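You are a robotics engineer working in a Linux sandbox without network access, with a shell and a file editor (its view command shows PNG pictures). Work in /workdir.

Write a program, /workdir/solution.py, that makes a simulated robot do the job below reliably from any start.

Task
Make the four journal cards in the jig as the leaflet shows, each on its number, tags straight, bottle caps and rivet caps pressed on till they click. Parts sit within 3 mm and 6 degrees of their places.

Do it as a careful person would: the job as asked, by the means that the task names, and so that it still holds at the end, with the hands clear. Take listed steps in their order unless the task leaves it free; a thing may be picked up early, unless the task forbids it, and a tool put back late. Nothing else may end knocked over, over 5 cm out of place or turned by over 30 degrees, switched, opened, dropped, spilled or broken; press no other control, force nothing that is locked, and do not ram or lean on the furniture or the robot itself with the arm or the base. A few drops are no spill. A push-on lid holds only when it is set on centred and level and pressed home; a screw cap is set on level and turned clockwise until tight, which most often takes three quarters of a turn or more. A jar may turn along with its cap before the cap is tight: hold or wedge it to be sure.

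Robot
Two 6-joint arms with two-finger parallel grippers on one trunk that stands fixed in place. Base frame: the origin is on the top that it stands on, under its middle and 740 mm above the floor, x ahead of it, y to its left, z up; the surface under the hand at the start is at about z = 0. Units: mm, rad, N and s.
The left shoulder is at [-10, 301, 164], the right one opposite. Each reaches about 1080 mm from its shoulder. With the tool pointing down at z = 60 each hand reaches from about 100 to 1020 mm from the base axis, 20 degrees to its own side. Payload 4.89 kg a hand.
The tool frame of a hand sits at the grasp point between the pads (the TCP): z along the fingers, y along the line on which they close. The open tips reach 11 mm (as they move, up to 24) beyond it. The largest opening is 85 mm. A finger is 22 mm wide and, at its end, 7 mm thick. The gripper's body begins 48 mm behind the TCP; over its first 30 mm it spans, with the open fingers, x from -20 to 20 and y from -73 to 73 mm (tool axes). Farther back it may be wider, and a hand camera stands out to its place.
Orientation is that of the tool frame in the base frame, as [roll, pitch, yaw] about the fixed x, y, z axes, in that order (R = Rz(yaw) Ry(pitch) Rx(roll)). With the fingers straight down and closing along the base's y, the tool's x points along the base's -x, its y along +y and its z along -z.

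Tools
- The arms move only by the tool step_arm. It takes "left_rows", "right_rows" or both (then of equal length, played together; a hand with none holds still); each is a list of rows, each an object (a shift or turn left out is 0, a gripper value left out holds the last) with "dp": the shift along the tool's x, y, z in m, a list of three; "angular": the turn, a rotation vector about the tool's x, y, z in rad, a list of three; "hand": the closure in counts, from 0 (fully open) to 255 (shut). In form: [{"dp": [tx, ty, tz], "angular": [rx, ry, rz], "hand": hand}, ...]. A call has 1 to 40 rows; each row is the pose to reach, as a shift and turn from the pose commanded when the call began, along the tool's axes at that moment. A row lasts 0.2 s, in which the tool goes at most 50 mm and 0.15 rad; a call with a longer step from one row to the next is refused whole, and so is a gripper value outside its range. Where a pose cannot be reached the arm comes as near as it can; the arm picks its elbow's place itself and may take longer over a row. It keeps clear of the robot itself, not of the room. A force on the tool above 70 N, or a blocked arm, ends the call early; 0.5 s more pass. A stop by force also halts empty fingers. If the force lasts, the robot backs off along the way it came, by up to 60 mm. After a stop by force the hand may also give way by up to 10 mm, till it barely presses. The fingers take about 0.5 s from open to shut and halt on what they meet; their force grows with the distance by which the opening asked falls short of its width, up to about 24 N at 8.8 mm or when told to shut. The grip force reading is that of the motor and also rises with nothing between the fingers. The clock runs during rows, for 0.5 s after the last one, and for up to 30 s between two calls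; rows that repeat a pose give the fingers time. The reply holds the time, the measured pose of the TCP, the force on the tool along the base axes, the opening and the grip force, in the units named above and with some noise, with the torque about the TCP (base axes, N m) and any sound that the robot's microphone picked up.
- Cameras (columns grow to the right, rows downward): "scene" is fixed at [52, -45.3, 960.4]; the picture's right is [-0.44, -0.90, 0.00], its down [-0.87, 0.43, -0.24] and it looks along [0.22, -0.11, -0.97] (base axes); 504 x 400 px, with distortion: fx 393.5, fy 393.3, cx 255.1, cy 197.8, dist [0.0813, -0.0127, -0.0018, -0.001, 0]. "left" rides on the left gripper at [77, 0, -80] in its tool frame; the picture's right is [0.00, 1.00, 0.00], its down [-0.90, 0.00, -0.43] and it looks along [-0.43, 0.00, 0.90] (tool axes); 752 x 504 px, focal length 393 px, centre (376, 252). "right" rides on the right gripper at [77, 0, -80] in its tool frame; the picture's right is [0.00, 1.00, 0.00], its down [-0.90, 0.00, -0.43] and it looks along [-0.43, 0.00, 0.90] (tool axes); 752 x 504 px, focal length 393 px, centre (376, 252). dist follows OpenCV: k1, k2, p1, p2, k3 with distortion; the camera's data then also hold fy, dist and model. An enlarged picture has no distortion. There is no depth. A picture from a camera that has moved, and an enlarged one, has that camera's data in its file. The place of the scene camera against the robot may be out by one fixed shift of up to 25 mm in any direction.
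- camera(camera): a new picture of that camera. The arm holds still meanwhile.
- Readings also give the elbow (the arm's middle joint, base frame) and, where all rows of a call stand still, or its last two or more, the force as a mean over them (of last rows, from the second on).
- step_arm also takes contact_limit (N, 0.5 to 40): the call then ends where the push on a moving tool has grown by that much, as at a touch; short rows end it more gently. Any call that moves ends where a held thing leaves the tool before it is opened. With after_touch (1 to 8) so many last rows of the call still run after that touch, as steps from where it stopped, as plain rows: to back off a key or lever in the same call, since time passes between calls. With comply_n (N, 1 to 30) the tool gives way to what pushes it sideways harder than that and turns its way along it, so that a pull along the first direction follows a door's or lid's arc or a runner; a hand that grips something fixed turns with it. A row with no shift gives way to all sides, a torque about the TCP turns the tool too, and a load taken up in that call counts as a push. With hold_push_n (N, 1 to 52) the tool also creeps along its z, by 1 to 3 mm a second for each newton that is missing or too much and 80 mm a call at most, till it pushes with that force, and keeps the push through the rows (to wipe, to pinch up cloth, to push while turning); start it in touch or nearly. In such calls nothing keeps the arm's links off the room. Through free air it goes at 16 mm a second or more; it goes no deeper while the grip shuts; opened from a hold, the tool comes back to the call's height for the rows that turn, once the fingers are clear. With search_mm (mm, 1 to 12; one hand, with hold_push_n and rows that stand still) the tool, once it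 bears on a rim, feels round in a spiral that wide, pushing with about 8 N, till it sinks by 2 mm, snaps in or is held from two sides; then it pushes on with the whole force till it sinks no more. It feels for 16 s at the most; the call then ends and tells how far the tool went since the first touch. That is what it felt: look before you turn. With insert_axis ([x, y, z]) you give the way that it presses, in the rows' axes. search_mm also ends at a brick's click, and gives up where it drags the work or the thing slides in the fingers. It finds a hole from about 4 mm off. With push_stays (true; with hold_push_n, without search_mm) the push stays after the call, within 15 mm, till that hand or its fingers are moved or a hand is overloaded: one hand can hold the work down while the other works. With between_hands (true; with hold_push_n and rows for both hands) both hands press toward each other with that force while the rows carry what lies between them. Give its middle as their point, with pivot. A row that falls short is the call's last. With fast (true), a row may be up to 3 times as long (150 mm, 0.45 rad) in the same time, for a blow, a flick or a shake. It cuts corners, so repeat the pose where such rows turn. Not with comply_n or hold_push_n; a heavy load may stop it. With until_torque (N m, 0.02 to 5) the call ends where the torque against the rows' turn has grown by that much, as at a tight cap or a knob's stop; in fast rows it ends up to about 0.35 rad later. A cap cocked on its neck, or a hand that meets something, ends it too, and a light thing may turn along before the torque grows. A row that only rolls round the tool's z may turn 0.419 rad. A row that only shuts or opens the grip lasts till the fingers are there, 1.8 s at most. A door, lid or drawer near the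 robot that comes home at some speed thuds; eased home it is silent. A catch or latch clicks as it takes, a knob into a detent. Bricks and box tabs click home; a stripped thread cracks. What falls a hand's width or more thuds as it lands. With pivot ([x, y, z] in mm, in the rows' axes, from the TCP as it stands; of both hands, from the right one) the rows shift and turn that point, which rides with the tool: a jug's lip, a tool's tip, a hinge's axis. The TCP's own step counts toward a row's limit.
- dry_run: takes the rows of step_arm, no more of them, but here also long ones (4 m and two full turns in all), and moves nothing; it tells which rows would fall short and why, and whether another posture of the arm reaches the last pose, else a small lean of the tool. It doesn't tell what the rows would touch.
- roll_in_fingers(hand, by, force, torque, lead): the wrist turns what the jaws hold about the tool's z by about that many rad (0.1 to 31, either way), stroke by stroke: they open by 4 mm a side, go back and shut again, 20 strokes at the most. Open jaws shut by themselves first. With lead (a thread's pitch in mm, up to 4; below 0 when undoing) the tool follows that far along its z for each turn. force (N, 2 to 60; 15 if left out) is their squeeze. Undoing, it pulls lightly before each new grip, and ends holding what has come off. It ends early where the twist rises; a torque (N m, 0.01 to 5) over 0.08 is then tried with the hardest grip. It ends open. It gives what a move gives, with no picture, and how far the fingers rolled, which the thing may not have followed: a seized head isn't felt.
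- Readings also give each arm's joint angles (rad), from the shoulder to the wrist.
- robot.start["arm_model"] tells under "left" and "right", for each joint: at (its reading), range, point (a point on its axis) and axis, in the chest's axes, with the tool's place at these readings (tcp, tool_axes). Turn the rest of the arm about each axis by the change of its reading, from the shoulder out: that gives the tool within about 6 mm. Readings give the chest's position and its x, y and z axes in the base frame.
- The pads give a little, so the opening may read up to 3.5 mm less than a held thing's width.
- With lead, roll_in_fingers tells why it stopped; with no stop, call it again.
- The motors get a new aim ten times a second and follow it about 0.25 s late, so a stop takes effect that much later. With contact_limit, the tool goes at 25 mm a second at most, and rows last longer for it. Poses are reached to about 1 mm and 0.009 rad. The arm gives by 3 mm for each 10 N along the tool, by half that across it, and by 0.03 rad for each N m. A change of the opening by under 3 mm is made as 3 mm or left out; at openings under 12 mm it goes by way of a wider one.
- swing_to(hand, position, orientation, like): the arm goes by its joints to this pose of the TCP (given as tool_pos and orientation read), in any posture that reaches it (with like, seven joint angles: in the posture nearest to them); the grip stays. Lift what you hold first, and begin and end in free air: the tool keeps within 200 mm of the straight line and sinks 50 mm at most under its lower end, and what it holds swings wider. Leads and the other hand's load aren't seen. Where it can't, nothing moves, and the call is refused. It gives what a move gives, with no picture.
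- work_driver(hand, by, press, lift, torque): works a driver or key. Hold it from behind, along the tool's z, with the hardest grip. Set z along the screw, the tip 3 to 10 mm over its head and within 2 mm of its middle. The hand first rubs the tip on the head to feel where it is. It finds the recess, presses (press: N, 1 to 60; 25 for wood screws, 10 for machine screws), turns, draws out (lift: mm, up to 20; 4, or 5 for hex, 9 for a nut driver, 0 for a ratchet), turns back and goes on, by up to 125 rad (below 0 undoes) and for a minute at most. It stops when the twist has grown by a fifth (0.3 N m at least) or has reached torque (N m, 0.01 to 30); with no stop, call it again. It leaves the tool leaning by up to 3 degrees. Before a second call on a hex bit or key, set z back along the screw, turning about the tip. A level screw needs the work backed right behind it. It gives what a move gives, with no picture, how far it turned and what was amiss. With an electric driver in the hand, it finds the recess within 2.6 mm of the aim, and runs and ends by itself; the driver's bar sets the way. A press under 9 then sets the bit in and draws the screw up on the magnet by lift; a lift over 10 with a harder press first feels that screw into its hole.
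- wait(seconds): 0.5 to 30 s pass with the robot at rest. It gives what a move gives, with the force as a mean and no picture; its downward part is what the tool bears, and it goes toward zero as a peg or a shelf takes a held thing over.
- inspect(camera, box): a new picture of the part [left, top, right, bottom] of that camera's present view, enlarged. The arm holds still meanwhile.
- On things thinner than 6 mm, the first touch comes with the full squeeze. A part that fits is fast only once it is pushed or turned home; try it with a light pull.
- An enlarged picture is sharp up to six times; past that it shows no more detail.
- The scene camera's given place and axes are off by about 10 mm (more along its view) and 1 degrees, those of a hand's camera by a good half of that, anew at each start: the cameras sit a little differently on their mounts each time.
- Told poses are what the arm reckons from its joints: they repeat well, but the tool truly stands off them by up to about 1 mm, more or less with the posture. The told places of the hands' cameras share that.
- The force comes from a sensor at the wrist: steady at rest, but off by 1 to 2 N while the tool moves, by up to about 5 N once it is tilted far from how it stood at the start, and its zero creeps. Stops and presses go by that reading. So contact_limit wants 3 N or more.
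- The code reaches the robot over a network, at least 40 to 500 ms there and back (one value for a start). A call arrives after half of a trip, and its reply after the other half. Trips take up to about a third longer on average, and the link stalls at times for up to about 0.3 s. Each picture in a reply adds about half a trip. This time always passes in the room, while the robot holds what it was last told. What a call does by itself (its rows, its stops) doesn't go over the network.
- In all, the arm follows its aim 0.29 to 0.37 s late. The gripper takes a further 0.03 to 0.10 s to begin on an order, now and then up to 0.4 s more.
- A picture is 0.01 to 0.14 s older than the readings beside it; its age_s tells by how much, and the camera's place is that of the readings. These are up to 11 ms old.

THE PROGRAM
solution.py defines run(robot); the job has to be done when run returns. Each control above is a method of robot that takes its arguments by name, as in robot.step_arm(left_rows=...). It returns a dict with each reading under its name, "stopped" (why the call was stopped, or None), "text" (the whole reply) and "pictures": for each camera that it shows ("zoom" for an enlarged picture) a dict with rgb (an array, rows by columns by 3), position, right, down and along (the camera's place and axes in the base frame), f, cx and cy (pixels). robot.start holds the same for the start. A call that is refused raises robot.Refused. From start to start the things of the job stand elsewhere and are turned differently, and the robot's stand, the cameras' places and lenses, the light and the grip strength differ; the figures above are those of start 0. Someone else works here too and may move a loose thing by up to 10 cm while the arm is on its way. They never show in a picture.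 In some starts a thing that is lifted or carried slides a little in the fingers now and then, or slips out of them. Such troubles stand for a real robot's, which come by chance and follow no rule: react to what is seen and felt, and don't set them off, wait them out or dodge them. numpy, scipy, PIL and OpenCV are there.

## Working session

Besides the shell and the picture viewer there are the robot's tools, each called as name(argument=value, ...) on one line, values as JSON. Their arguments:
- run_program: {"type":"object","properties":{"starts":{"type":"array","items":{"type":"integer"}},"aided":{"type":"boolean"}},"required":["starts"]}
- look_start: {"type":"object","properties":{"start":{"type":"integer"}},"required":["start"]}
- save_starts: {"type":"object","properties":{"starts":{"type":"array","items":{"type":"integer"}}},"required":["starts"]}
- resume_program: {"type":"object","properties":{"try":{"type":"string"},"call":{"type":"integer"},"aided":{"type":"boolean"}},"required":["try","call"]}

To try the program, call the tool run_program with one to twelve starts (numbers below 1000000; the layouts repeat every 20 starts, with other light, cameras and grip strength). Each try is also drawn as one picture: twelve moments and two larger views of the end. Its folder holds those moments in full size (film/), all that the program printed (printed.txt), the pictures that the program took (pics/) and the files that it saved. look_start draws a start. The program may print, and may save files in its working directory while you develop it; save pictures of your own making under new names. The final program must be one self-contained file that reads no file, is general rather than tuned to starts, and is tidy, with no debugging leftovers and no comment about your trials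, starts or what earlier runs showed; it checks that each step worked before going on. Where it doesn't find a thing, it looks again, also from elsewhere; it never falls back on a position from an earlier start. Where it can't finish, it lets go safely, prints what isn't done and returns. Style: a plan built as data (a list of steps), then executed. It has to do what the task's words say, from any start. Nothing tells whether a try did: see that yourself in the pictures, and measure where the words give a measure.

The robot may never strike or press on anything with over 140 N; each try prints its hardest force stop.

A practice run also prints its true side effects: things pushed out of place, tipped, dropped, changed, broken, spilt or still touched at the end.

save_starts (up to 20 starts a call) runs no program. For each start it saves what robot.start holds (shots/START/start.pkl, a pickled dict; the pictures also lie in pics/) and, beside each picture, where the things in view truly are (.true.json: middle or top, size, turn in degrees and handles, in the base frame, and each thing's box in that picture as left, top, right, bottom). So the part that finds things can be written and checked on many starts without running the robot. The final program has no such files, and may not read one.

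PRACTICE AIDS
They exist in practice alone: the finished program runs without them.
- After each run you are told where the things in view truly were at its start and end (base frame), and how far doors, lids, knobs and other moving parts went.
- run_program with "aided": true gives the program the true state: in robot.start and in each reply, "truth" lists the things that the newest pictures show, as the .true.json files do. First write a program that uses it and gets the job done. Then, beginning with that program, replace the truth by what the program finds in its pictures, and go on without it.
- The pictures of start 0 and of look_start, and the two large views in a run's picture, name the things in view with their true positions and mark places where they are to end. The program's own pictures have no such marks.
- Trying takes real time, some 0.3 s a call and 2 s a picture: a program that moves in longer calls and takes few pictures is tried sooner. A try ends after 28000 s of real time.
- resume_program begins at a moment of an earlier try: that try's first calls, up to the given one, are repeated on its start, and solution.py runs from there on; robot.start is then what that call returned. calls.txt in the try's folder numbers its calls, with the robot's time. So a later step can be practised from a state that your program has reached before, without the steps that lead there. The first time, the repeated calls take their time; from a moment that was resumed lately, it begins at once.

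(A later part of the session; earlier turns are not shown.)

```bash
cd /workdir && wc -l src/*.py && cat src/a_head.py src/b_kit.py
```

```text
   106 src/a_head.py
   137 src/b_kit.py
   112 src/c_kin.py
    52 src/d_room.py
   351 src/e_shot.py
   254 src/f_hand.py
   120 src/g_hold.py
   326 src/h_cell.py
   233 src/hh_plan.py
   340 src/i_work.py
  2031 total
"""Assemble four journal cards in their jig with a two-armed robot.

Lengths are in mm, angles in rad, forces in N; places are in the base frame.
"""
import itertools
from contextlib import suppress
from dataclasses import dataclass, field, replace

import cv2
import numpy as np
from scipy import ndimage, optimize
from scipy.sparse.csgraph import dijkstra
from scipy.spatial.distance import cdist
from scipy.spatial.transform import Rotation

UP = np.array([0.0, 0.0, 1.0])
DEG = np.pi / 180


class Trouble(Exception):
    """A step did not go as planned."""


class Dropped(Trouble):
    """A carried part has left the fingers."""


class Missing(Trouble):
    """A part is nowhere to be seen."""


# ---------------------------------------------------------------- geometry

def rot(vector):
    return Rotation.from_rotvec(vector).as_matrix()


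def rotvec(matrix):
    return Rotation.from_matrix(matrix).as_rotvec()


def turn(yaw):
    c, s = np.cos(yaw), np.sin(yaw)
    return np.array([[c, -s, 0.0], [s, c, 0.0], [0.0, 0.0, 1.0]])


def wrap(angle, period=2 * np.pi):
    return (angle + period / 2) % period - period / 2


def at_height(point, z):
    return np.array([point[0], point[1], z], float)


def spun(angle):
    return Pose.flat(0, 0, 0, angle)


def pointing(yaw, lean=0.0):
    """Tool axes for fingers down, the camera behind the heading yaw, leaning ahead."""
    return turn(yaw) @ rot([0, -lean, 0]) @ np.diag([-1.0, 1.0, -1.0])


@dataclass
class Pose:
    p: np.ndarray
    R: np.ndarray = field(default_factory=lambda: np.eye(3))

    @staticmethod
    def flat(x, y, z, yaw=0.0):
        return Pose(np.array([x, y, z], float), turn(yaw))

    @property
    def yaw(self):
        return np.arctan2(self.R[1, 0], self.R[0, 0])

    @property
    def tilt(self):
        return np.arccos(np.clip(self.R[2, 2], -1, 1))

    def __matmul__(self, other):
        if isinstance(other, Pose):
            return Pose(self.p + self.R @ other.p, self.R @ other.R)
        return np.asarray(other, float) @ self.R.T + self.p

    def inverse(self):
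        return Pose(-self.R.T @ self.p, self.R.T)

    def shifted(self, by):
        return Pose(self.p + by, self.R)

    def toward(self, other, share):
        return Pose(self.p + share * (other.p - self.p),
                    self.R @ rot(share * rotvec(self.R.T @ other.R)))

    def spun_toward(self, other, period):
        """This pose spun about its own z, by whole periods or freely if there is none, to be like another."""
        twist = other.R.T @ self.R
        spin = np.arctan2(twist[0, 1] - twist[1, 0], twist[0, 0] + twist[1, 1])
        return self @ spun(spin - wrap(spin, period) if period else spin)

    def apart(self, other):
        """Distance and angle to another pose."""
        return np.linalg.norm(other.p - self.p), np.linalg.norm(rotvec(self.R.T @ other.R))




# ---------------------------------------------------------------- the kit

def ring(radius, z, x=0.0, count=48):
    """Edge points (place, direction) anticlockwise round a level circle."""
    angles = np.arange(count) * 2 * np.pi / count
    c, s = np.cos(angles), np.sin(angles)
    return np.stack([x + radius * c, radius * s, z + 0 * c, -s, c, 0 * c], axis=1)


def loop(corners, z, step):
    """Edge points along a level polygon whose corners run anticlockwise."""
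    points = []
    corners = np.array(corners, float)
    for one, two in zip(corners, np.roll(corners, -1, axis=0)):
        length = np.linalg.norm(two - one)
        count = max(1, round(length / step))
        along = (two - one) / length
        points += [[*(one + (k + 0.5) / count * (two - one)), z, *along, 0] for k in range(count)]
    return np.array(points)


def petals(z):
    """Edge points round a daisy's twelve petals."""
    t = np.linspace(-80, 80, 11) * DEG
    place = np.stack([14.2 + 4.8 * np.cos(t), 3.33 * np.sin(t), z + 0 * t], axis=1)
    along = np.stack([-4.8 * np.sin(t), 3.33 * np.cos(t), 0 * t], axis=1)
    along /= np.linalg.norm(along, axis=1, keepdims=True)
    return np.vstack([np.hstack([place @ turn(a).T, along @ turn(a).T]) for a in np.arange(12) * 30 * DEG])


@dataclass(eq=False)
class Kind:
    """The shape of a sort of thing; its frame sits in the middle of its foot."""
    name: str
    size: tuple
    marks: np.ndarray       # edges on its top
    rims: np.ndarray        # stacked outlines, of which the outermost one shows
    period: float           # the turn after which its edges look the same; 0 if round
    round: bool = False
    tilts: tuple = (0.0,)   # at which it can rest on a level surface
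    back: 'Kind' = None     # how it looks upside down, if it can also rest that way

    @property
    def faces(self):
        return [self, self.back] if self.back else [self]

    @property
    def restings(self):
        return self.tilts + (np.pi,) * bool(self.back)

    @property
    def radius(self):
        return self.size[0] / 2 if self.round else np.hypot(*self.size[:2]) / 2

    @property
    def height(self):
        return self.size[2]

    def stance(self, tilt):
        """Its pose when it is tilted by this angle and rests with its middle over the origin."""
        axes = rot([0, tilt, 0])
        return Pose(-np.array([axes[0, 2] * self.height / 2, 0, (self.rims[..., :3] @ axes[2]).min()]), axes)


def slab(name, size, step=2.0, corners=None, marks=(), period=np.pi):
    x, y, z = size[0] / 2, size[1] / 2, size[2]
    corners = corners or [(x, y), (-x, y), (-x, -y), (x, -y)]
    top = loop(corners, z, step)
    return Kind(name, size, np.vstack([top, *marks]), np.array([top, loop(corners, 0, step)]), period)


def lathed(name, size, profile, marks, tilts=(0.0,)):
    rims = np.array([ring(r, z) for r, z in profile])
    return Kind(name, size, marks, rims, 0, True, tilts)


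TAG_HOLE = -12.0
PLATE = slab('jig', (236, 180, 12), 4)
POCKET = slab('pocket', (70, 40, 8))
REST = slab('card rest', (208, 270, 9), 4)
BOARD = slab('daisy board', (164, 272, 9), 4)
CARD = slab('card', (88, 56, 3))
TAG = slab('tag', (38, 18, 3), 1, [(19, 9), (-15, 9), (-19, 5), (-19, -5), (-15, -9), (19, -9)],
           [ring(5, 3, TAG_HOLE, 24), ring(3, 3, TAG_HOLE, 16)], 2 * np.pi)
DAISY = Kind('daisy', (38, 38, 3), np.vstack([petals(3), ring(3, 3, count=16)]),
             np.array([petals(3), petals(0)]), 30 * DEG, True)
CAP_PROFILE = [(14.6, 0), (14.5, 2.5), (13.6, 5.8), (12.7, 7.3), (10.5, 7.9)]
CAP = lathed('bottle cap', (29, 29, 8), CAP_PROFILE, ring(7.1, 8.4))
CAP.back = lathed(CAP.name, CAP.size, [(r, 8 - z) for r, z in CAP_PROFILE], np.vstack([ring(14.4, 8), ring(3.5, 8, count=20)]))
TAG.back = replace(TAG)
RIVET = lathed('rivet cap', (13, 13, 10), [(6.5, 0), (6.5, 7), (5.5, 9), (3, 10)],
               np.empty((0, 6)), (0.0, np.pi / 2, np.pi / 2 + np.arctan(0.5), np.pi))

POCKET_PLACES = [(-55, 46), (55, 46), (-55, -46), (55, -46)]
POCKETS = Kind('pockets', (180, 132, 8), np.vstack([POCKET.marks + [x, y, 0, 0, 0, 0] for x, y in POCKET_PLACES]),
               np.hstack([POCKET.rims + [x, y, 0, 0, 0, 0] for x, y in POCKET_PLACES]), np.pi)
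DAISY_POST, TAG_POST = (-20.0, 0.0), (11.0, -15.0)
POST_SIZE = (5, 5, 8)
GUIDE_HEIGHT = 13.0
LEAFLET_WIDTH, LEAFLET_LENGTH, LEAFLET_SLOPE = 420.0, 297.0, 57 * DEG

POCKET_DIGIT, CARD_DIGIT = ((0, 0), (7.25, 11.35)), ((27, 11.7), (5.45, 8.7))
DIGITS = {
    3: '+#####+. #+..###. #....##+ ....+##+ ....###. ..####.. '
       '...+###. .....### .....### #....### #...+##+ ######+.',
    5: '+######. +######. +#...... ++...... +#...... +######. '
       '.....### .....### .....### #....### #...+##+ ######+.',
    8: '.+####+. +##..##+ ###..### ###..### +##..##+ .+####+. '
       '+##..##. ###..### ##+..+## ##+..### ###..### .#####+.',
    9: '.+####.. +##..##. ###..### ###..### ###..### ###..### '
       '.####### .....### .....### ++...##+ ++..+##. +####+..'}
DAISY_COLOURS = {'white': (1.0, 1.0, 1.0), 'yellow': (1.0, 0.85, 0.15),
                 'orange': (1.0, 0.47, 0.12), 'pink': (1.0, 0.48, 0.65)}


@dataclass(eq=False)
class Thing:
    kind: Kind
    pose: Pose
    label: object = None    # a card's or pocket's number, a daisy's colour
    rough: bool = False     # whether its height and tilt are mere guesses
    put_off: int = 0        # how often it could not be got at

    def __str__(self):
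        return self.kind.name if self.label is None else f'{self.kind.name} {self.label}'

    @property
    def top(self):
        return self.pose @ [0, 0, self.kind.height]

    @property
    def middle(self):
        return self.pose @ [0, 0, self.kind.height / 2]
```

```bash
cd /workdir && cat src/h_cell.py
```

```text
# ---------------------------------------------------------------- the workplace

TABLE = block((-400, -2000, -200), (1500, 2000, 0))
MAST = [block((-50, -32, 0), (48, 32, 135)), Solid(Pose(np.array([-6.0, 0, 0]), rot([0, -0.1, 0])), (88, 88, 1000), True),
        block((-130, -100, 900), (105, 40, 1100))]
WORK = block((-400, -2000, -200), (1500, 2000, 46))
CLUTTER_HEIGHT = 125.0
WALL_GAP = 3.5          # between the table's edge and the wall
TILE = np.array([105.0, 130.0])
SIDE_STEPS = [(-62, 0, -25), (-35, 60, -25), (-35, -60, -25), (0, 70, -20), (0, -70, -20), (40, 0, -30), (0, 0, -110)]
CALIBRATION_VIEWS = [(120, 300, 20), (60, 220, -20), (0, 300, 20), (0, 300, -20),      # heading, distance, aside
                     (-60, 220, 20), (-120, 300, -20), (-180, 220, 0)]


def corners(centre, half):
    return centre + np.array(list(itertools.product(*((-h, h) for h in np.broadcast_to(half, 2)), (0, 15))))


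def frame(thing, pose=None):
    """Points that take in a thing with some room round it."""
    return (pose or thing.pose) @ corners(0, np.array(thing.kind.size[:2]) / 2 + 12)


class Cell:
    """The two hands and what is known of the things round them."""

    def __init__(self, robot):
        self.hands = [Hand(robot, 'right'), Hand(robot, 'left')]
        self.active = self.hands[0]
        self.tall = [*MAST, block((150, -2000, 0), (1500, 2000, CLUTTER_HEIGHT))]
        self.low = [TABLE]
        self.pockets = {}
        self.loose = []
        self.placed = {}
        self.stands = []
        self.tiles = []
        self.viewpoints = []

    # ---- getting about

    def solids(self, without=None):
        things = [*self.pockets.values(), *self.loose, *self.placed.values()]
        return self.low + [solid for thing in things if thing is not without for solid in solids_of(thing)]

    def near(self, point, reach, without=None):
        return [solid for solid in self.solids(without)
                if np.hypot(*(solid.pose.p - point)[:2]) < reach + np.hypot(*solid.size[:2]) / 2]

    def cover(self, thing):
        """The solids that may hide a thing's edges."""
        return [solid for solid in self.near(thing.pose.p, thing.kind.radius + 15, thing)
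                if solid.pose.p[2] + solid.size[2] > thing.pose.p[2] + 2.5]

    def obstacles(self, hand, solids=(WORK,), parked=True, margin=ARM_GAP):
        """What a hand has to avoid: the tall things, the other arm and these solids."""
        other, = (one for one in self.hands if one is not hand)
        return Obstacles([*self.tall, *solids], other.bulk(other.home if parked else other.pose, margin))

    def fly(self, hand, goal, gap=None):
        hand.rise()
        route = hand.route(goal, hand.gap if gap is None else gap, self.obstacles(hand, parked=False))
        if route is None:
            raise Trouble(f'the {hand.side} arm has no free way')
        hand.trail = [hand.aim] + route[2::4]
        hand.follow(route, gap)

    def park(self, hand):
        if hand.aim.apart(hand.home)[0] > 5:
            self.fly(hand, hand.home)

    def travel(self, hand, goal, gap=None):
        if hand is not self.active:
            self.park(self.active)
            self.active = hand
        self.fly(hand, goal, gap)

    def vantages(self, hand, point, distance, wanted_aside=0):
        """Free poses from which a hand's camera faces a point, each with its cost and heading."""
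        options = [(abs(lean + 8) / 20 + abs(aside - wanted_aside) / 15, heading,
                    vantage(pointing(heading * DEG, lean * DEG), point, distance, 17 * DEG, aside * DEG))
                   for heading in range(0, 360, 30) for lean in (0, -15, 15, 30) for aside in (0, -20, 20)]
        room = hand.clearance([pose for *_, pose in options], OPEN, self.obstacles(hand, margin=50)).min(axis=0)
        return [(cost + max(0, 50 - free) / 25, *rest) for (cost, *rest), free in zip(options, room) if free > 12]

    def look(self, point, half, distance):
        """A shot of the surroundings of a point, from a place that has not been used for it yet."""
        used = [eye for target, eye in self.viewpoints if np.linalg.norm(target - point) < 30]
        samples = np.vstack([corners(point, half * share)[::2] for share in (0.2, 0.6)])
        options = []
        for hand in self.hands:
            for cost, heading, pose in self.vantages(hand, point, distance) if hand.aligned else ():
                repeats = sum(max(0, 1 - 2 * np.linalg.norm(pose @ CAMERA_MOUNT.p - eye) / distance) for eye in used)
                cost += 6 * hand.hidden(pose, samples, self.tall) + 5 * repeats + 0.5 * (heading % 180 != 0)
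                options.append((cost + 0.2 * hand.effort(pose) + (hand is not self.active), hand, pose))
        if not options:
            raise Trouble('there is no free view')
        _, hand, pose = min(options, key=lambda option: option[0])
        self.viewpoints.append((point, pose @ CAMERA_MOUNT.p))
        self.travel(hand, pose, OPEN)
        shot = hand.shoot(corners(point, half))
        shot.blockers += self.tall
        return shot

    # ---- the first survey

    def survey(self):
        for hand in self.hands:
            hand.follow([hand.aim])
            self.park(hand)
        overview, jig = self.overview()
        self.find_walls(overview, jig)
        for hand in self.hands:
            self.align(hand, jig, overview)
        if not self.pockets:
            raise Trouble('the pockets of the jig cannot be made out')
        self.find_back_wall()
        self.find_boards(overview, self.scan())

    def overview(self):
        for hand, heading in itertools.product(self.hands, (0, 25, -25)):
            self.travel(hand, Pose(hand.home.p + [70, 0, 0], pointing(heading * DEG)), OPEN)
            shot = hand.shoot()
            pose = find_jig(shot)
            if pose is not None:
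                return shot, Thing(POCKETS, pose)
        raise Trouble('the jig is nowhere to be seen')

    def find_walls(self, shot, jig):
        """Set out the side wall, the leaning leaflet with the wall behind it, and the clutter on the left."""
        x, y, _ = jig.pose.p
        wall, _ = find_border(shot, Pose.flat(400, y - 420, 0, -np.pi / 2), (220, 0), 500, False)
        side = Solid(wall @ Pose.flat(200 + WALL_GAP, 0, 0), (400, 3000, 1500))
        shot.blockers.append(side)
        edge, _ = find_border(shot, Pose.flat(x + 200, y, 0), (100, 150), LEAFLET_WIDTH, True)
        shot.blockers.pop()
        slope = Pose(np.zeros(3), rot([0, -LEAFLET_SLOPE, 0]))
        leaflet = Solid(edge @ slope @ Pose.flat(LEAFLET_LENGTH / 2, 0, -10), (LEAFLET_LENGTH, LEAFLET_WIDTH + 4, 10))
        back = edge.p[0] + LEAFLET_LENGTH * np.cos(LEAFLET_SLOPE)
        self.tall = [*MAST, side, leaflet, block((back, -2000, 0), (1500, 2000, 1500)),
                     block((150, y + 400, 0), (back, 2000, CLUTTER_HEIGHT)),
                     block((edge.p[0] - 40, y + 410, 0), (back, 2000, 280))]
        xs = np.arange(x - 165, back - TILE[0] / 2, 2 * TILE[0])
        ys = np.linspace(wall.p[1] + TILE[1] - 10, y + 400 - TILE[1], 1 + int((y + 400 - wall.p[1]) / TILE[1] / 2))
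        self.tiles = [np.array([min(u, edge.p[0] - 50) if abs(v - edge.p[1]) < 200 else u, v, 0])
                      for k, v in enumerate(ys) for u in xs[::(-1) ** k]]

    def find_back_wall(self):
        """Move the wall behind the leaflet back to where the table ends, if that shows beside the leaflet."""
        side, _, back = self.tall[len(MAST):][:3]
        guess = Pose.flat(back.pose.p[0] - back.size[0] / 2 + 20, side.pose.p[1] + side.size[0] / 2 + 41, 0)
        self.tiles.append(guess.p - [110, -40, 0])
        with suppress(Trouble):
            shot = self.look(guess.p - [45, 0, 0], 90, 430)
            shot.blockers.remove(back)
            end, contrast = find_border(shot, guess, (50, 0), 56, False)
            if contrast > 0.5:
                back.pose = back.pose.shifted([end.p[0] - guess.p[0] + 16, 0, 0])

    def align(self, hand, jig, overview):
        """Calibrate a hand's camera on the empty jig; the first hand also reads the pockets' numbers."""
        shots, seen = [], Thing(POCKETS, jig.pose)
        for first in (0, 30):
            for heading, distance, aside in CALIBRATION_VIEWS:
                options = [(cost + abs(wrap(other - heading - first, 360)) / 20, pose)
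                           for cost, other, pose in self.vantages(hand, jig.top, distance, aside)]
                with suppress(Trouble, ValueError):
                    self.travel(hand, min(options, key=lambda option: option[0])[1], OPEN)
                    shots.append(hand.shoot(corners(jig.top, (70, 95))))
            hand.aligned = min(align_camera(hand, shots, seen) for _ in range(3)) < 0.35
            if hand.aligned:
                break
        if not hand.aligned:
            return
        pockets = [Thing(POCKET, seen.pose @ Pose.flat(*place, 0)) for place in POCKET_PLACES]
        hand.white = np.median(np.vstack([tint(shot, pocket, 16) for shot in shots for pocket in pockets]), axis=0)
        if not self.pockets:
            jig.pose = seen.pose
            for pocket in pockets:
                read_number(max(shots, key=lambda shot: read_number(shot, pocket, *POCKET_DIGIT)), pocket, *POCKET_DIGIT)
                self.pockets[pocket.label] = pocket
            self.low += solids_of(Thing(PLATE, jig.pose.shifted(-PLATE.height * UP)))
        if hand is overview.hand:
            self.find_walls(overview, jig)

    def scan(self):
        """Look over the whole table for the parts as they are laid out; gives the shots."""
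        shots = []
        for tile in self.tiles:
            with suppress(Trouble):
                shots.append((tile, self.look(tile, TILE + 50, 430)))
        for (kind, way), (tile, shot) in itertools.product(HANDLING.items(), shots):
            for part in spot(shot, kind, at_height(tile, way.lying), TILE + 5):
                if self.is_new(part, shot):
                    self.note(part)
                    part.rough = not way.stand
                    self.stands += [(kind, part.pose)] * bool(way.stand)
                    self.low += [Solid(part.pose @ Pose.flat(x, 0, -way.lying), (*size, way.lying), kind.round)
                                 for x, *size in way.stand]
        return [shot for _, shot in shots]

    def find_boards(self, overview, shots):
        for board, kinds in ((REST, (CARD, TAG)), (BOARD, (DAISY, CAP))):
            parts = [part for part in self.loose if part.kind in kinds]
            if parts:
                centre = at_height(np.mean([part.pose.p for part in parts], axis=0), 0)
                thing = Thing(board, seek(overview, board, centre, 50, 2.5, np.arange(-104, -75) * DEG)[0][0])
                fit(thing, [overview], LEVEL, 4)
                fit(thing, [shot for shot in shots if shot.shows(thing.top)] or [overview], LEVEL, 5)
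                self.low += solids_of(thing)
                for part in parts:
                    part.pose = part.pose if part.kind.period else Pose(part.pose.p, thing.pose.R)

    # ---- keeping track of the parts

    def is_new(self, part, shot):
        """Whether what a shot shows as a part is not some thing already known."""
        ray = (part.middle - shot.pose.p) / np.linalg.norm(part.middle - shot.pose.p)
        for other in [*self.loose, *self.placed.values()]:
            aside = np.linalg.norm(np.cross(other.middle - shot.pose.p, ray))
            if other.kind is part.kind and aside < part.kind.size[1] * (0.7 if other.label == part.label else 0.2):
                return False
            if other.kind is CAP and part.kind is RIVET and aside < CAP.radius:
                return False
        return True

    def note(self, part):
        self.loose = [other for other in self.loose if part.label is None or str(other) != str(part)] + [part]

    def sightings(self, shot, kind, point, reach, close):
        """The parts that a shot shows round a point, each slid along the line of sight onto the things below it."""
        ways = [(z, False) for z in (2, 12, 22)] + [(z, True) for z in (8, 20) if close and kind is not RIVET]
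        for (z, leaning), face in itertools.product(ways, kind.faces):
            for part in spot(shot, face, at_height(point, z), reach, leaning):
                ray = part.pose.p - shot.pose.p
                feet = part.pose.p + np.outer(np.arange(26, -1, -1) - part.pose.p[2], ray / ray[2])
                solids = Obstacles(self.near(part.pose.p, 60))
                yield replace(part, kind=kind, pose=Pose(feet[np.argmax(solids.distance(feet) < 0.5)], part.pose.R))

    def search(self, kind, label, origin, everywhere):
        """Look for a missing part round the place where it was last, and then maybe all over the table."""
        origin = at_height(origin, 0)
        views = [(origin, 55, 240), (origin, 115, 380), (origin, 70, 280)]
        if everywhere:
            tiles = sorted(self.tiles, key=lambda tile: np.linalg.norm(tile - origin))
            views = 2 * (views + [(tile, TILE + 5, 430) for tile in tiles])
        refuted = []
        for point, reach, distance in views:
            with suppress(Trouble):
                shot = self.look(point, reach + kind.radius, distance)
                for part in self.sightings(shot, kind, point, reach, distance < 300):
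                    checks = sum(np.hypot(*(part.pose.p - place)[:2]) < 12 for place in refuted)
                    if checks < 2 and part.label == label and self.is_new(part, shot):
                        refuted.append(part.pose.p)
                        if self.examine(part) and part.label == label and self.is_new(part, shot):
                            self.note(part)
                            return part
        return None

    def examine(self, part):
        """Look at a part from two sides to see how it lies; tells whether it is there."""
        self.viewpoints = []
        return self.locate(part, [self.look(part.middle, part.kind.radius + 22, 240) for _ in range(2)])

    def view_twice(self, hand, thing, tool, gap=None):
        """Shots of a thing: from off to one side of a tool pose, if there is room, and then hovering over it."""
        hover = hovering(tool)
        sides = [hovering(hover @ Pose(np.array(offset, float))) for offset in SIDE_STEPS]
        room = hand.clearance(sides, gap or hand.gap, self.obstacles(hand)).min(axis=0)
        shots = []
        for pose in [sides[np.argmax(np.minimum(room, 8))]] * int(room.max() > 0) + [hover]:
            self.travel(hand, pose, gap)
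            shots.append(hand.shoot(np.vstack([frame(thing), frame(hand.load, hand.carried)])
                                    if hand.load and pose is hover else frame(thing)))
        return shots

    def pin_down(self, thing, shots):
        """Fit a level thing from several starts, since its edges may run close to others; tells whether it shows."""
        shots, trials = [shot for shot in shots if len(shot.trace(thing, 0, 1)[0]) > 12], [(0.25, thing.pose)]
        for offset in ((0, 0), (1.2, 1.2), (1.2, -1.2), (-1.2, 1.2), (-1.2, -1.2)) if shots else ():
            thing.pose = trials[0][1] @ Pose.flat(*offset, 0)
            trials.append((fit(thing, shots, LEVEL, 1 if any(offset) else 3, self.cover(thing)), thing.pose))
        share, thing.pose = max(trials, key=lambda trial: trial[0])
        return share > trials[0][0]

    def locate(self, part, shots):
        """Fit a part to shots, at whatever height and tilt it lies; tells whether it is there.

        Level poses on the known surfaces come first, and free ones have to fit clearly better.
        """
        kind, cover, foot = part.kind, self.cover(part), part.middle[2] - part.kind.height / 2
        resting = [[spun(yaw) @ kind.stance(tilt)] for tilt in kind.tilts
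                   for yaw in np.arange(0, 360, 30 if 0 < tilt < np.pi else 360) * DEG]
        surfaces = {round(solid.pose.p[2] + solid.size[2], 1) for solid in self.near(part.middle, 12, part)}
        surfaces |= set() if part.rough else {round(foot, 1)}
        fixed = Obstacles([solid for solid in self.near(part.middle, 40, part) if solid.size[2] > CARD.height
                           and solid.size is not POST_SIZE])
        trials = [(z, resting, LEVEL) for z in sorted(surfaces, key=lambda z: abs(z - foot))]
        trials += [(z, *free) for z in (foot, 6, 16, 28) for free in ((resting, UPRIGHT), (resting[:1] + LEANINGS, LOOSE))]
        merit, share, best = 0, 0, part
        for z, groups, slack in trials:
            if merit > (0.85 if slack is LEVEL else 0.66):
                break
            cell = (1.2 if kind is CARD else 0.6) * (1.4 if slack is LOOSE else 1)
            for face, stances, shot in itertools.product(kind.faces, groups, shots):
                (start, _), = seek(shot, face, at_height(part.middle, z), 14, cell, stances=stances)
                trial = Thing(face, start, part.label)
                if slack is not LEVEL and fit(trial, [shot], slack, 3.5, cover) < 0.4:
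                    continue
                found, doubt = fit(trial, shots, slack, 2.5, cover, 0.5), 0.12 * (slack is not LEVEL)
                doubt += 0.1 * (kind is RIVET and not part.rough and abs(trial.pose.tilt - part.pose.tilt) > 1)
                buried = fixed.distance(trial.middle[None])[0] < kind.height / 2 - 2.5 or trial.middle[2] < kind.height / 2 - 1
                if found - doubt > merit and not buried and identify(trial, part, shots):
                    merit, share, best = found - doubt, found, trial
        if merit < 0.42:
            return False
        freed = replace(best)
        if kind is not RIVET and fit(freed, shots, LOOSE, 2.5, cover, 0.5) > share + 0.07:
            best = freed
        if best.kind is kind.back:
            best.pose = best.pose @ Pose(kind.height * UP, rot([np.pi, 0, 0]))
        if kind.round and abs(np.cos(best.pose.tilt)) > 0.5:
            best.pose = best.pose.spun_toward(part.pose, kind.period)
        part.pose, part.label, part.rough = best.pose, best.label, False
        return True
```

```bash
cd /workdir && cat src/i_work.py
```

```text
# ---------------------------------------------------------------- the steps

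RELEASE = 7.0
NUDGES = [(0, 0), (0, 0), (0.8, 0), (-0.8, 0), (0, 0.8), (0, -0.8)]
PRESS_FORCES = (20, 28, 36)
DRAG_PUSH = 4.5
ROUNDS = 20


@dataclass
class Step:
    """Put a part on the card with this number, or a card into its pocket."""
    kind: Kind
    number: int
    place: Pose             # in the frame of the card or pocket
    after: Kind = None      # what has to be on that card already
    label: object = None
    review: bool = False    # whether it has been done before, and is only made good if need be

    def __str__(self):
        return f'card {self.number}' if self.kind is CARD else f'{self.kind.name} on card {self.number}'

    @property
    def key(self):
        return self.kind, self.number


def card_step(number, review=False):
    return Step(CARD, number, Pose.flat(0, 0, POCKET.height), label=number, review=review)


class Fitter:
    """Carries out steps in a surveyed cell."""

    def __init__(self, cell):
        self.cell, self.planner = cell, Planner(cell)
        self.last_seen = {}

    def base(self, step):
        return self.cell.pockets[step.number] if step.kind is CARD else self.cell.placed[CARD, step.number]

    def seat(self, step):
        return self.base(step).pose @ step.place

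    def perform(self, step):
        """Do a step, trying again after mishaps; gives None or the reason why it is not done."""
        placed, review, reason = self.cell.placed, step.review, 'it could not be brought into a good hold'
        finish = {CAP: self.press, RIVET: self.press, TAG: self.straighten}.get(step.kind, lambda step: None)
        for _ in range(ROUNDS):
            for kind in (CARD, step.after) if step.after else ():
                if (kind, step.number) not in placed:
                    return f'the {kind.name} under it is missing'
            try:
                if step.key not in placed:
                    self.advance(step)
                elif review:
                    self.confirm(step)
                if step.key in placed:
                    return finish(step)
            except Missing as trouble:
                return str(trouble)
            except Trouble as trouble:
                reason = str(trouble)
                at_card = step.after and np.hypot(*(self.cell.active.pose.p - self.seat(step).p)[:2]) < 50
                self.free_hand(step)
                if at_card:
                    self.perform(card_step(step.number, review=True))
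        return reason

    def advance(self, step):
        """Bring a part for a step to its seat or, failing that, to where it can be taken better."""
        part = self.find(step)
        grasp = self.approach(step, part)
        if self.seated(step, part):
            self.cell.loose.remove(part)
            self.cell.placed[step.key] = part
        elif grasp.haul is not None:
            self.drag(part, grasp)
        else:
            self.take(part, grasp)
            if grasp.goal is None:
                self.lay_down(grasp.hand, step)
            else:
                self.put(grasp.hand, step, grasp.goal)

    def free_hand(self, step):
        """After a mishap: lay a held part down, note where a dropped one fell, and lift the fingers."""
        hand = self.cell.active
        for _ in range(3):
            with suppress(Trouble):
                if hand.load:
                    hand.check_grip()
                    self.lay_down(hand, step)
        if hand.load:
            part = self.let_go(hand)
            self.last_seen[part.kind, part.label] = part.pose.p
        with suppress(Trouble):
            hand.rise()

    # ---- taking

    def find(self, step):
        """The nearest part for a step; one that has gone astray is looked for first."""
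        seat, sort = self.seat(step).p, (step.kind, step.label)
        matches = [part for part in self.cell.loose if (part.kind, part.label) == sort]
        if not matches or sort in self.last_seen:
            stray = self.cell.search(*sort, self.last_seen.pop(sort, seat), everywhere=not matches)
            matches = [stray] if stray else matches
        if not matches:
            raise Missing(f'the {step.kind.name} cannot be found')
        return min(matches, key=lambda part: (part.put_off, np.linalg.norm(part.pose.p - seat)))

    def lose(self, part):
        self.cell.loose = [other for other in self.cell.loose if other is not part]
        self.last_seen[part.kind, part.label] = part.pose.p
        raise Trouble(f'the {part} is not where it was')

    def approach(self, step, part):
        """Hover over a part, ready to take it, and see exactly how it lies; gives the grasp."""
        cell = self.cell
        if part.rough and not cell.examine(part):
            self.lose(part)
        for _ in range(3):
            if self.seated(step, part):
                return None
            before, grasp = part.pose, self.planner.choose(part, self.seat(step))
            self.planner.tried.append(part.pose @ grasp.hold.tool)
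            shots = cell.view_twice(grasp.hand, part, self.planner.tried[-1], grasp.hold.opening)
            if not cell.locate(part, shots) or part.label != step.label:
                self.lose(part)
            if np.dot(part.pose.apart(before), [1, 30]) < 4:
                return grasp
            self.planner.tried.pop()
        raise Trouble(f'the {part} looks different each time')

    def pinch(self, hand, part, hold):
        """Come down over a part with open fingers and close them on it."""
        way, tool = HANDLING[part.kind], part.pose @ hold.tool
        above = tool.shifted(3 * UP)
        hand.settle(above.shifted(-(part.kind.height + 3) * tool.R[:, 2]))
        if hand.feel([above, tool.shifted(-4 * UP) if hold.grounded else tool], 4):
            if hand.pose.p[2] - tool.p[2] > 2.2:
                raise Trouble(f'the fingers met something on their way to the {part}')
            hand.play([hand.aim.shifted((tip_reach(hold.width) - tip_reach(hold.opening) - 0.4) * UP)] * 2)
        hand.grip(hold.width - way.squeeze)
        if not -3 < hand.gap - hold.width < 2:
            hand.grip(hold.opening)
            raise Trouble(f'the fingers did not close squarely on the {part}')

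    def take(self, part, grasp):
        hand = grasp.hand
        self.pinch(hand, part, grasp.hold)
        self.cell.loose.remove(part)
        hand.load, hand.hold = part, replace(grasp.hold, tool=part.pose.inverse() @ hand.pose)
        hand.rise()

    def drag(self, part, grasp):
        """Press lightly on a part with the shut fingertips and slide it along."""
        hand, tool = grasp.hand, part.pose @ grasp.hold.tool
        part.rough, slope = True, PAD_WIDTH / 2 * np.sin(part.pose.tilt)
        self.planner.hauls.append((part.middle, grasp.haul))
        hand.settle(tool.shifted((4 + slope) * UP))
        idle = hand.force[2]
        if not hand.feel([tool.shifted(-(5 + slope) * UP)], 4) or abs(hand.pose.p[2] - tool.p[2]) > 2.5 + slope:
            raise Trouble(f'the fingertips did not come down on the {part}')
        start, count = hand.pose.p, round(np.linalg.norm(grasp.haul) / 6)
        for _ in range(count):
            pressed = hand.aim.shifted(np.clip((hand.force[2] - idle - DRAG_PUSH) / STIFFNESS, -2.5, 2.5) * UP)
            ahead = pressed.shifted(grasp.haul / count)
            if hand.play([pressed, pressed, *line(pressed, ahead, 4), ahead, ahead], contact_limit=12):
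                break
        part.pose = part.pose.shifted(at_height(hand.pose.p - start, 0))
        hand.rise()

    # ---- putting

    def gauge(self, hand, shot):
        """Measure how the part sits in the fingers; gives how far over its seat the fingertips will stop it."""
        part, way, expected = hand.load, HANDLING[hand.load.kind], hand.carried
        starts, trials = [(0, LEVEL, 0), (0, TILTED, 0.09), (0, LOOSE, 0.18)], []
        if part.kind is RIVET:
            starts = [(shift, LEVEL, abs(shift) / 200) for shift in (0, 3, -3, 6, -6)]
        for shift, slack, doubt in starts:
            part.pose = expected.shifted(at_height(shift * hand.pose.R[:, 0], 0))
            trials.append((fit(part, [shot], slack, 5 if slack is LOOSE else 2.5) - doubt, part.pose))
        share, part.pose = max(trials, key=lambda trial: trial[0])
        if share > 0.35:
            hand.hold.tool = part.pose.inverse() @ hand.pose
        slid = np.linalg.norm((hand.pose.R.T @ (part.pose.p - expected.p))[::2])
        stop = tips_below(hand.pose, hand.hold.width, part.pose.p[2]) - way.room
        if share < 0.35 or part.pose.tilt > 10 * DEG or stop > way.lead - 0.7 or part.kind is RIVET and slid > 2:
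            raise Trouble(f'the {part} sits askew in the fingers')
        return stop

    def lower(self, hand, tool, lead, end):
        """Come straight down to a height over a pose, or till something is felt; gives the height reached."""
        hand.settle(tool.shifted((lead + 3) * UP))
        hand.feel([tool.shifted(end * UP)], 4.5, 0.8)
        return hand.pose.p[2] - tool.p[2]

    def let_go(self, hand):
        part, hand.load = hand.load, None
        part.pose = hand.carried
        hand.grip(hand.hold.width + RELEASE)
        return part

    def lay_down(self, hand, step):
        """Set the held part down on a free spot, to be taken afresh."""
        tool = self.planner.landing(hand, self.seat(step))
        self.cell.travel(hand, hovering(tool))
        if self.lower(hand, tool, 12, -6) > 10:
            self.planner.blocked.append(tool.p)
            raise Trouble(f'there is no room to lay the {hand.load} down')
        part = self.let_go(hand)
        part.rough, part.put_off = True, -1
        self.cell.loose.append(part)
        hand.rise()

    def put(self, hand, step, goal):
        """Set the held part on its seat; a cap is let go just above where it would begin to click."""
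        cell, way, base = self.cell, HANDLING[step.kind], self.base(step)
        shots = cell.view_twice(hand, base, self.seat(step) @ goal @ hand.hold.tool)
        if not cell.pin_down(base, shots) and base.kind is CARD:
            raise Trouble(f'the {base} cannot be made out')
        shot = shots[-1]
        for offset in NUDGES:
            engaged = max(way.engaged, self.gauge(hand, shot) + 0.5)
            held = hand.carried
            hold = hand.hold.tool if step.kind is CARD else Pose.flat(*held.p, held.yaw).inverse() @ hand.pose
            tool = (self.seat(step) @ goal @ hold).shifted([*offset, 0])
            hand.heard = ''
            if self.lower(hand, tool, way.lead, way.loose + 0.6 if way.loose else -1.5) < engaged:
                break
            hand.rise()
            shot = hand.shoot(frame(hand.load, hand.carried))
        else:
            raise Trouble(f'the {hand.load} does not go down into its place')
        part = cell.placed[step.key] = self.let_go(hand)
        part.pose = (self.seat(step) @ goal).shifted(way.loose * UP)
        if not self.glance(hand, step):
            self.confirm(step)

    # ---- checking and finishing

    def seated(self, step, part, within=4.0):
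        """Whether a part sits on its seat; a tag on its post may still have to be turned straight."""
        off = self.seat(step).inverse() @ part.pose
        pin, rim = np.array([TAG_HOLE * (part.kind is TAG), 0, 0]), part.kind.rims[..., :3]
        raised = (off @ rim - rim)[..., 2] - HANDLING[part.kind].loose / 2
        return (np.hypot(*(off @ pin - pin)[:2]) < within and np.abs(raised).max() < 2.6
                and abs(off.yaw) < {CARD: 4, TAG: 30}.get(part.kind, 360) * DEG and off.tilt < 8 * DEG)

    def glance(self, hand, step):
        """Lift the fingers off a part; tells whether it plainly sits on its seat."""
        part = self.cell.placed[step.key]
        hand.rise()
        return fit(part, [hand.shoot(frame(part))], LEVEL, 2, self.cell.cover(part)) > 0.55 and self.seated(step, part, 1.8)

    def confirm(self, step):
        """Look at a placed part from two sides; if it is off its seat, it counts as loose again."""
        cell, part = self.cell, self.cell.placed[step.key]
        found = cell.examine(part)
        if found and self.seated(step, part):
            return
        del cell.placed[step.key]
        if not found:
            self.lose(part)
        cell.loose.append(part)
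        part.put_off = -1
        raise Trouble(f'the {part} did not settle in its place')

    def straighten(self, step):
        """Turn a tag about its post till it lies straight; gives None once it does."""
        cell, part = self.cell, self.cell.placed[step.key]
        post = Pose.flat(TAG_HOLE, 0, 0)
        for tolerance in (3, 3.5, 4, 5):
            skew = wrap(self.seat(step).yaw - part.pose.yaw)
            if abs(skew) < tolerance * DEG:
                return None
            grasp = self.planner.best(part, [Place(self.seat(step))], np.inf, True)
            if grasp.hand is None:
                break
            hand = grasp.hand
            cell.travel(hand, hovering(part.pose @ grasp.hold.tool), grasp.hold.opening)
            self.pinch(hand, part, grasp.hold)
            swing = part.pose @ post @ spun(skew) @ (part.pose @ post).inverse()
            hand.play(line(hand.aim, swing @ hand.aim, 1) + [swing @ hand.aim] * 2)
            hand.grip(grasp.hold.width + RELEASE)
            part.pose = swing @ part.pose
            if not self.glance(hand, step):
                self.confirm(step)
        return 'it is not straight'

    def press(self, step):
        """Press a cap home with the shut fingertips; gives None once it has clicked."""
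        cell, part = self.cell, self.cell.placed[step.key]
        clicked = 'snap' in cell.active.heard
        hand, tool = self.planner.presser(part, self.seat(step))
        for force in PRESS_FORCES:
            hand.heard = ''
            cell.travel(hand, hovering(tool), 0)
            hand.settle(tool.shifted(5 * UP), 0.8)
            hand.feel([tool.shifted(-(3 + force / 2) * UP)], force)
            hand.rise()
            if clicked or 'snap' in hand.heard:
                part.pose, hand.heard = Pose(self.seat(step).p, part.pose.R), ''
                return None
        self.confirm(step)
        return 'it did not click'


NUMBERS = (8, 5, 3, 9)
COLOURS = ('yellow', 'white', 'orange', 'pink')
TAG_PLACE = Pose.flat(TAG_POST[0] - TAG_HOLE, TAG_POST[1], 3)
PLAN = [
    *(card_step(n) for n in NUMBERS),
    *(Step(DAISY, n, Pose.flat(*DAISY_POST, 3), CARD, colour) for n, colour in zip(NUMBERS, COLOURS)),
    *(Step(CAP, n, Pose.flat(*DAISY_POST, 6), DAISY) for n in NUMBERS),
    *(Step(TAG, n, TAG_PLACE, CARD) for n in NUMBERS),
    *(Step(RIVET, n, Pose.flat(*TAG_POST, 6), TAG) for n in NUMBERS),
    *(step for n in NUMBERS for step in (card_step(n, review=True), Step(TAG, n, TAG_PLACE, CARD, review=True)))]


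def run(robot):
    cell = Cell(robot)
    try:
        cell.survey()
        fitter = Fitter(cell)
        faults = {str(step): fitter.perform(step) for step in PLAN}
    except Trouble as trouble:
        faults = {'all four cards': str(trouble)}
    with suppress(Trouble):
        cell.park(cell.active)
    for step, fault in faults.items():
        if fault:
            print(f'Not done: {step} ({fault}).')
    if not any(faults.values()):
        print('All four cards are made.')
```

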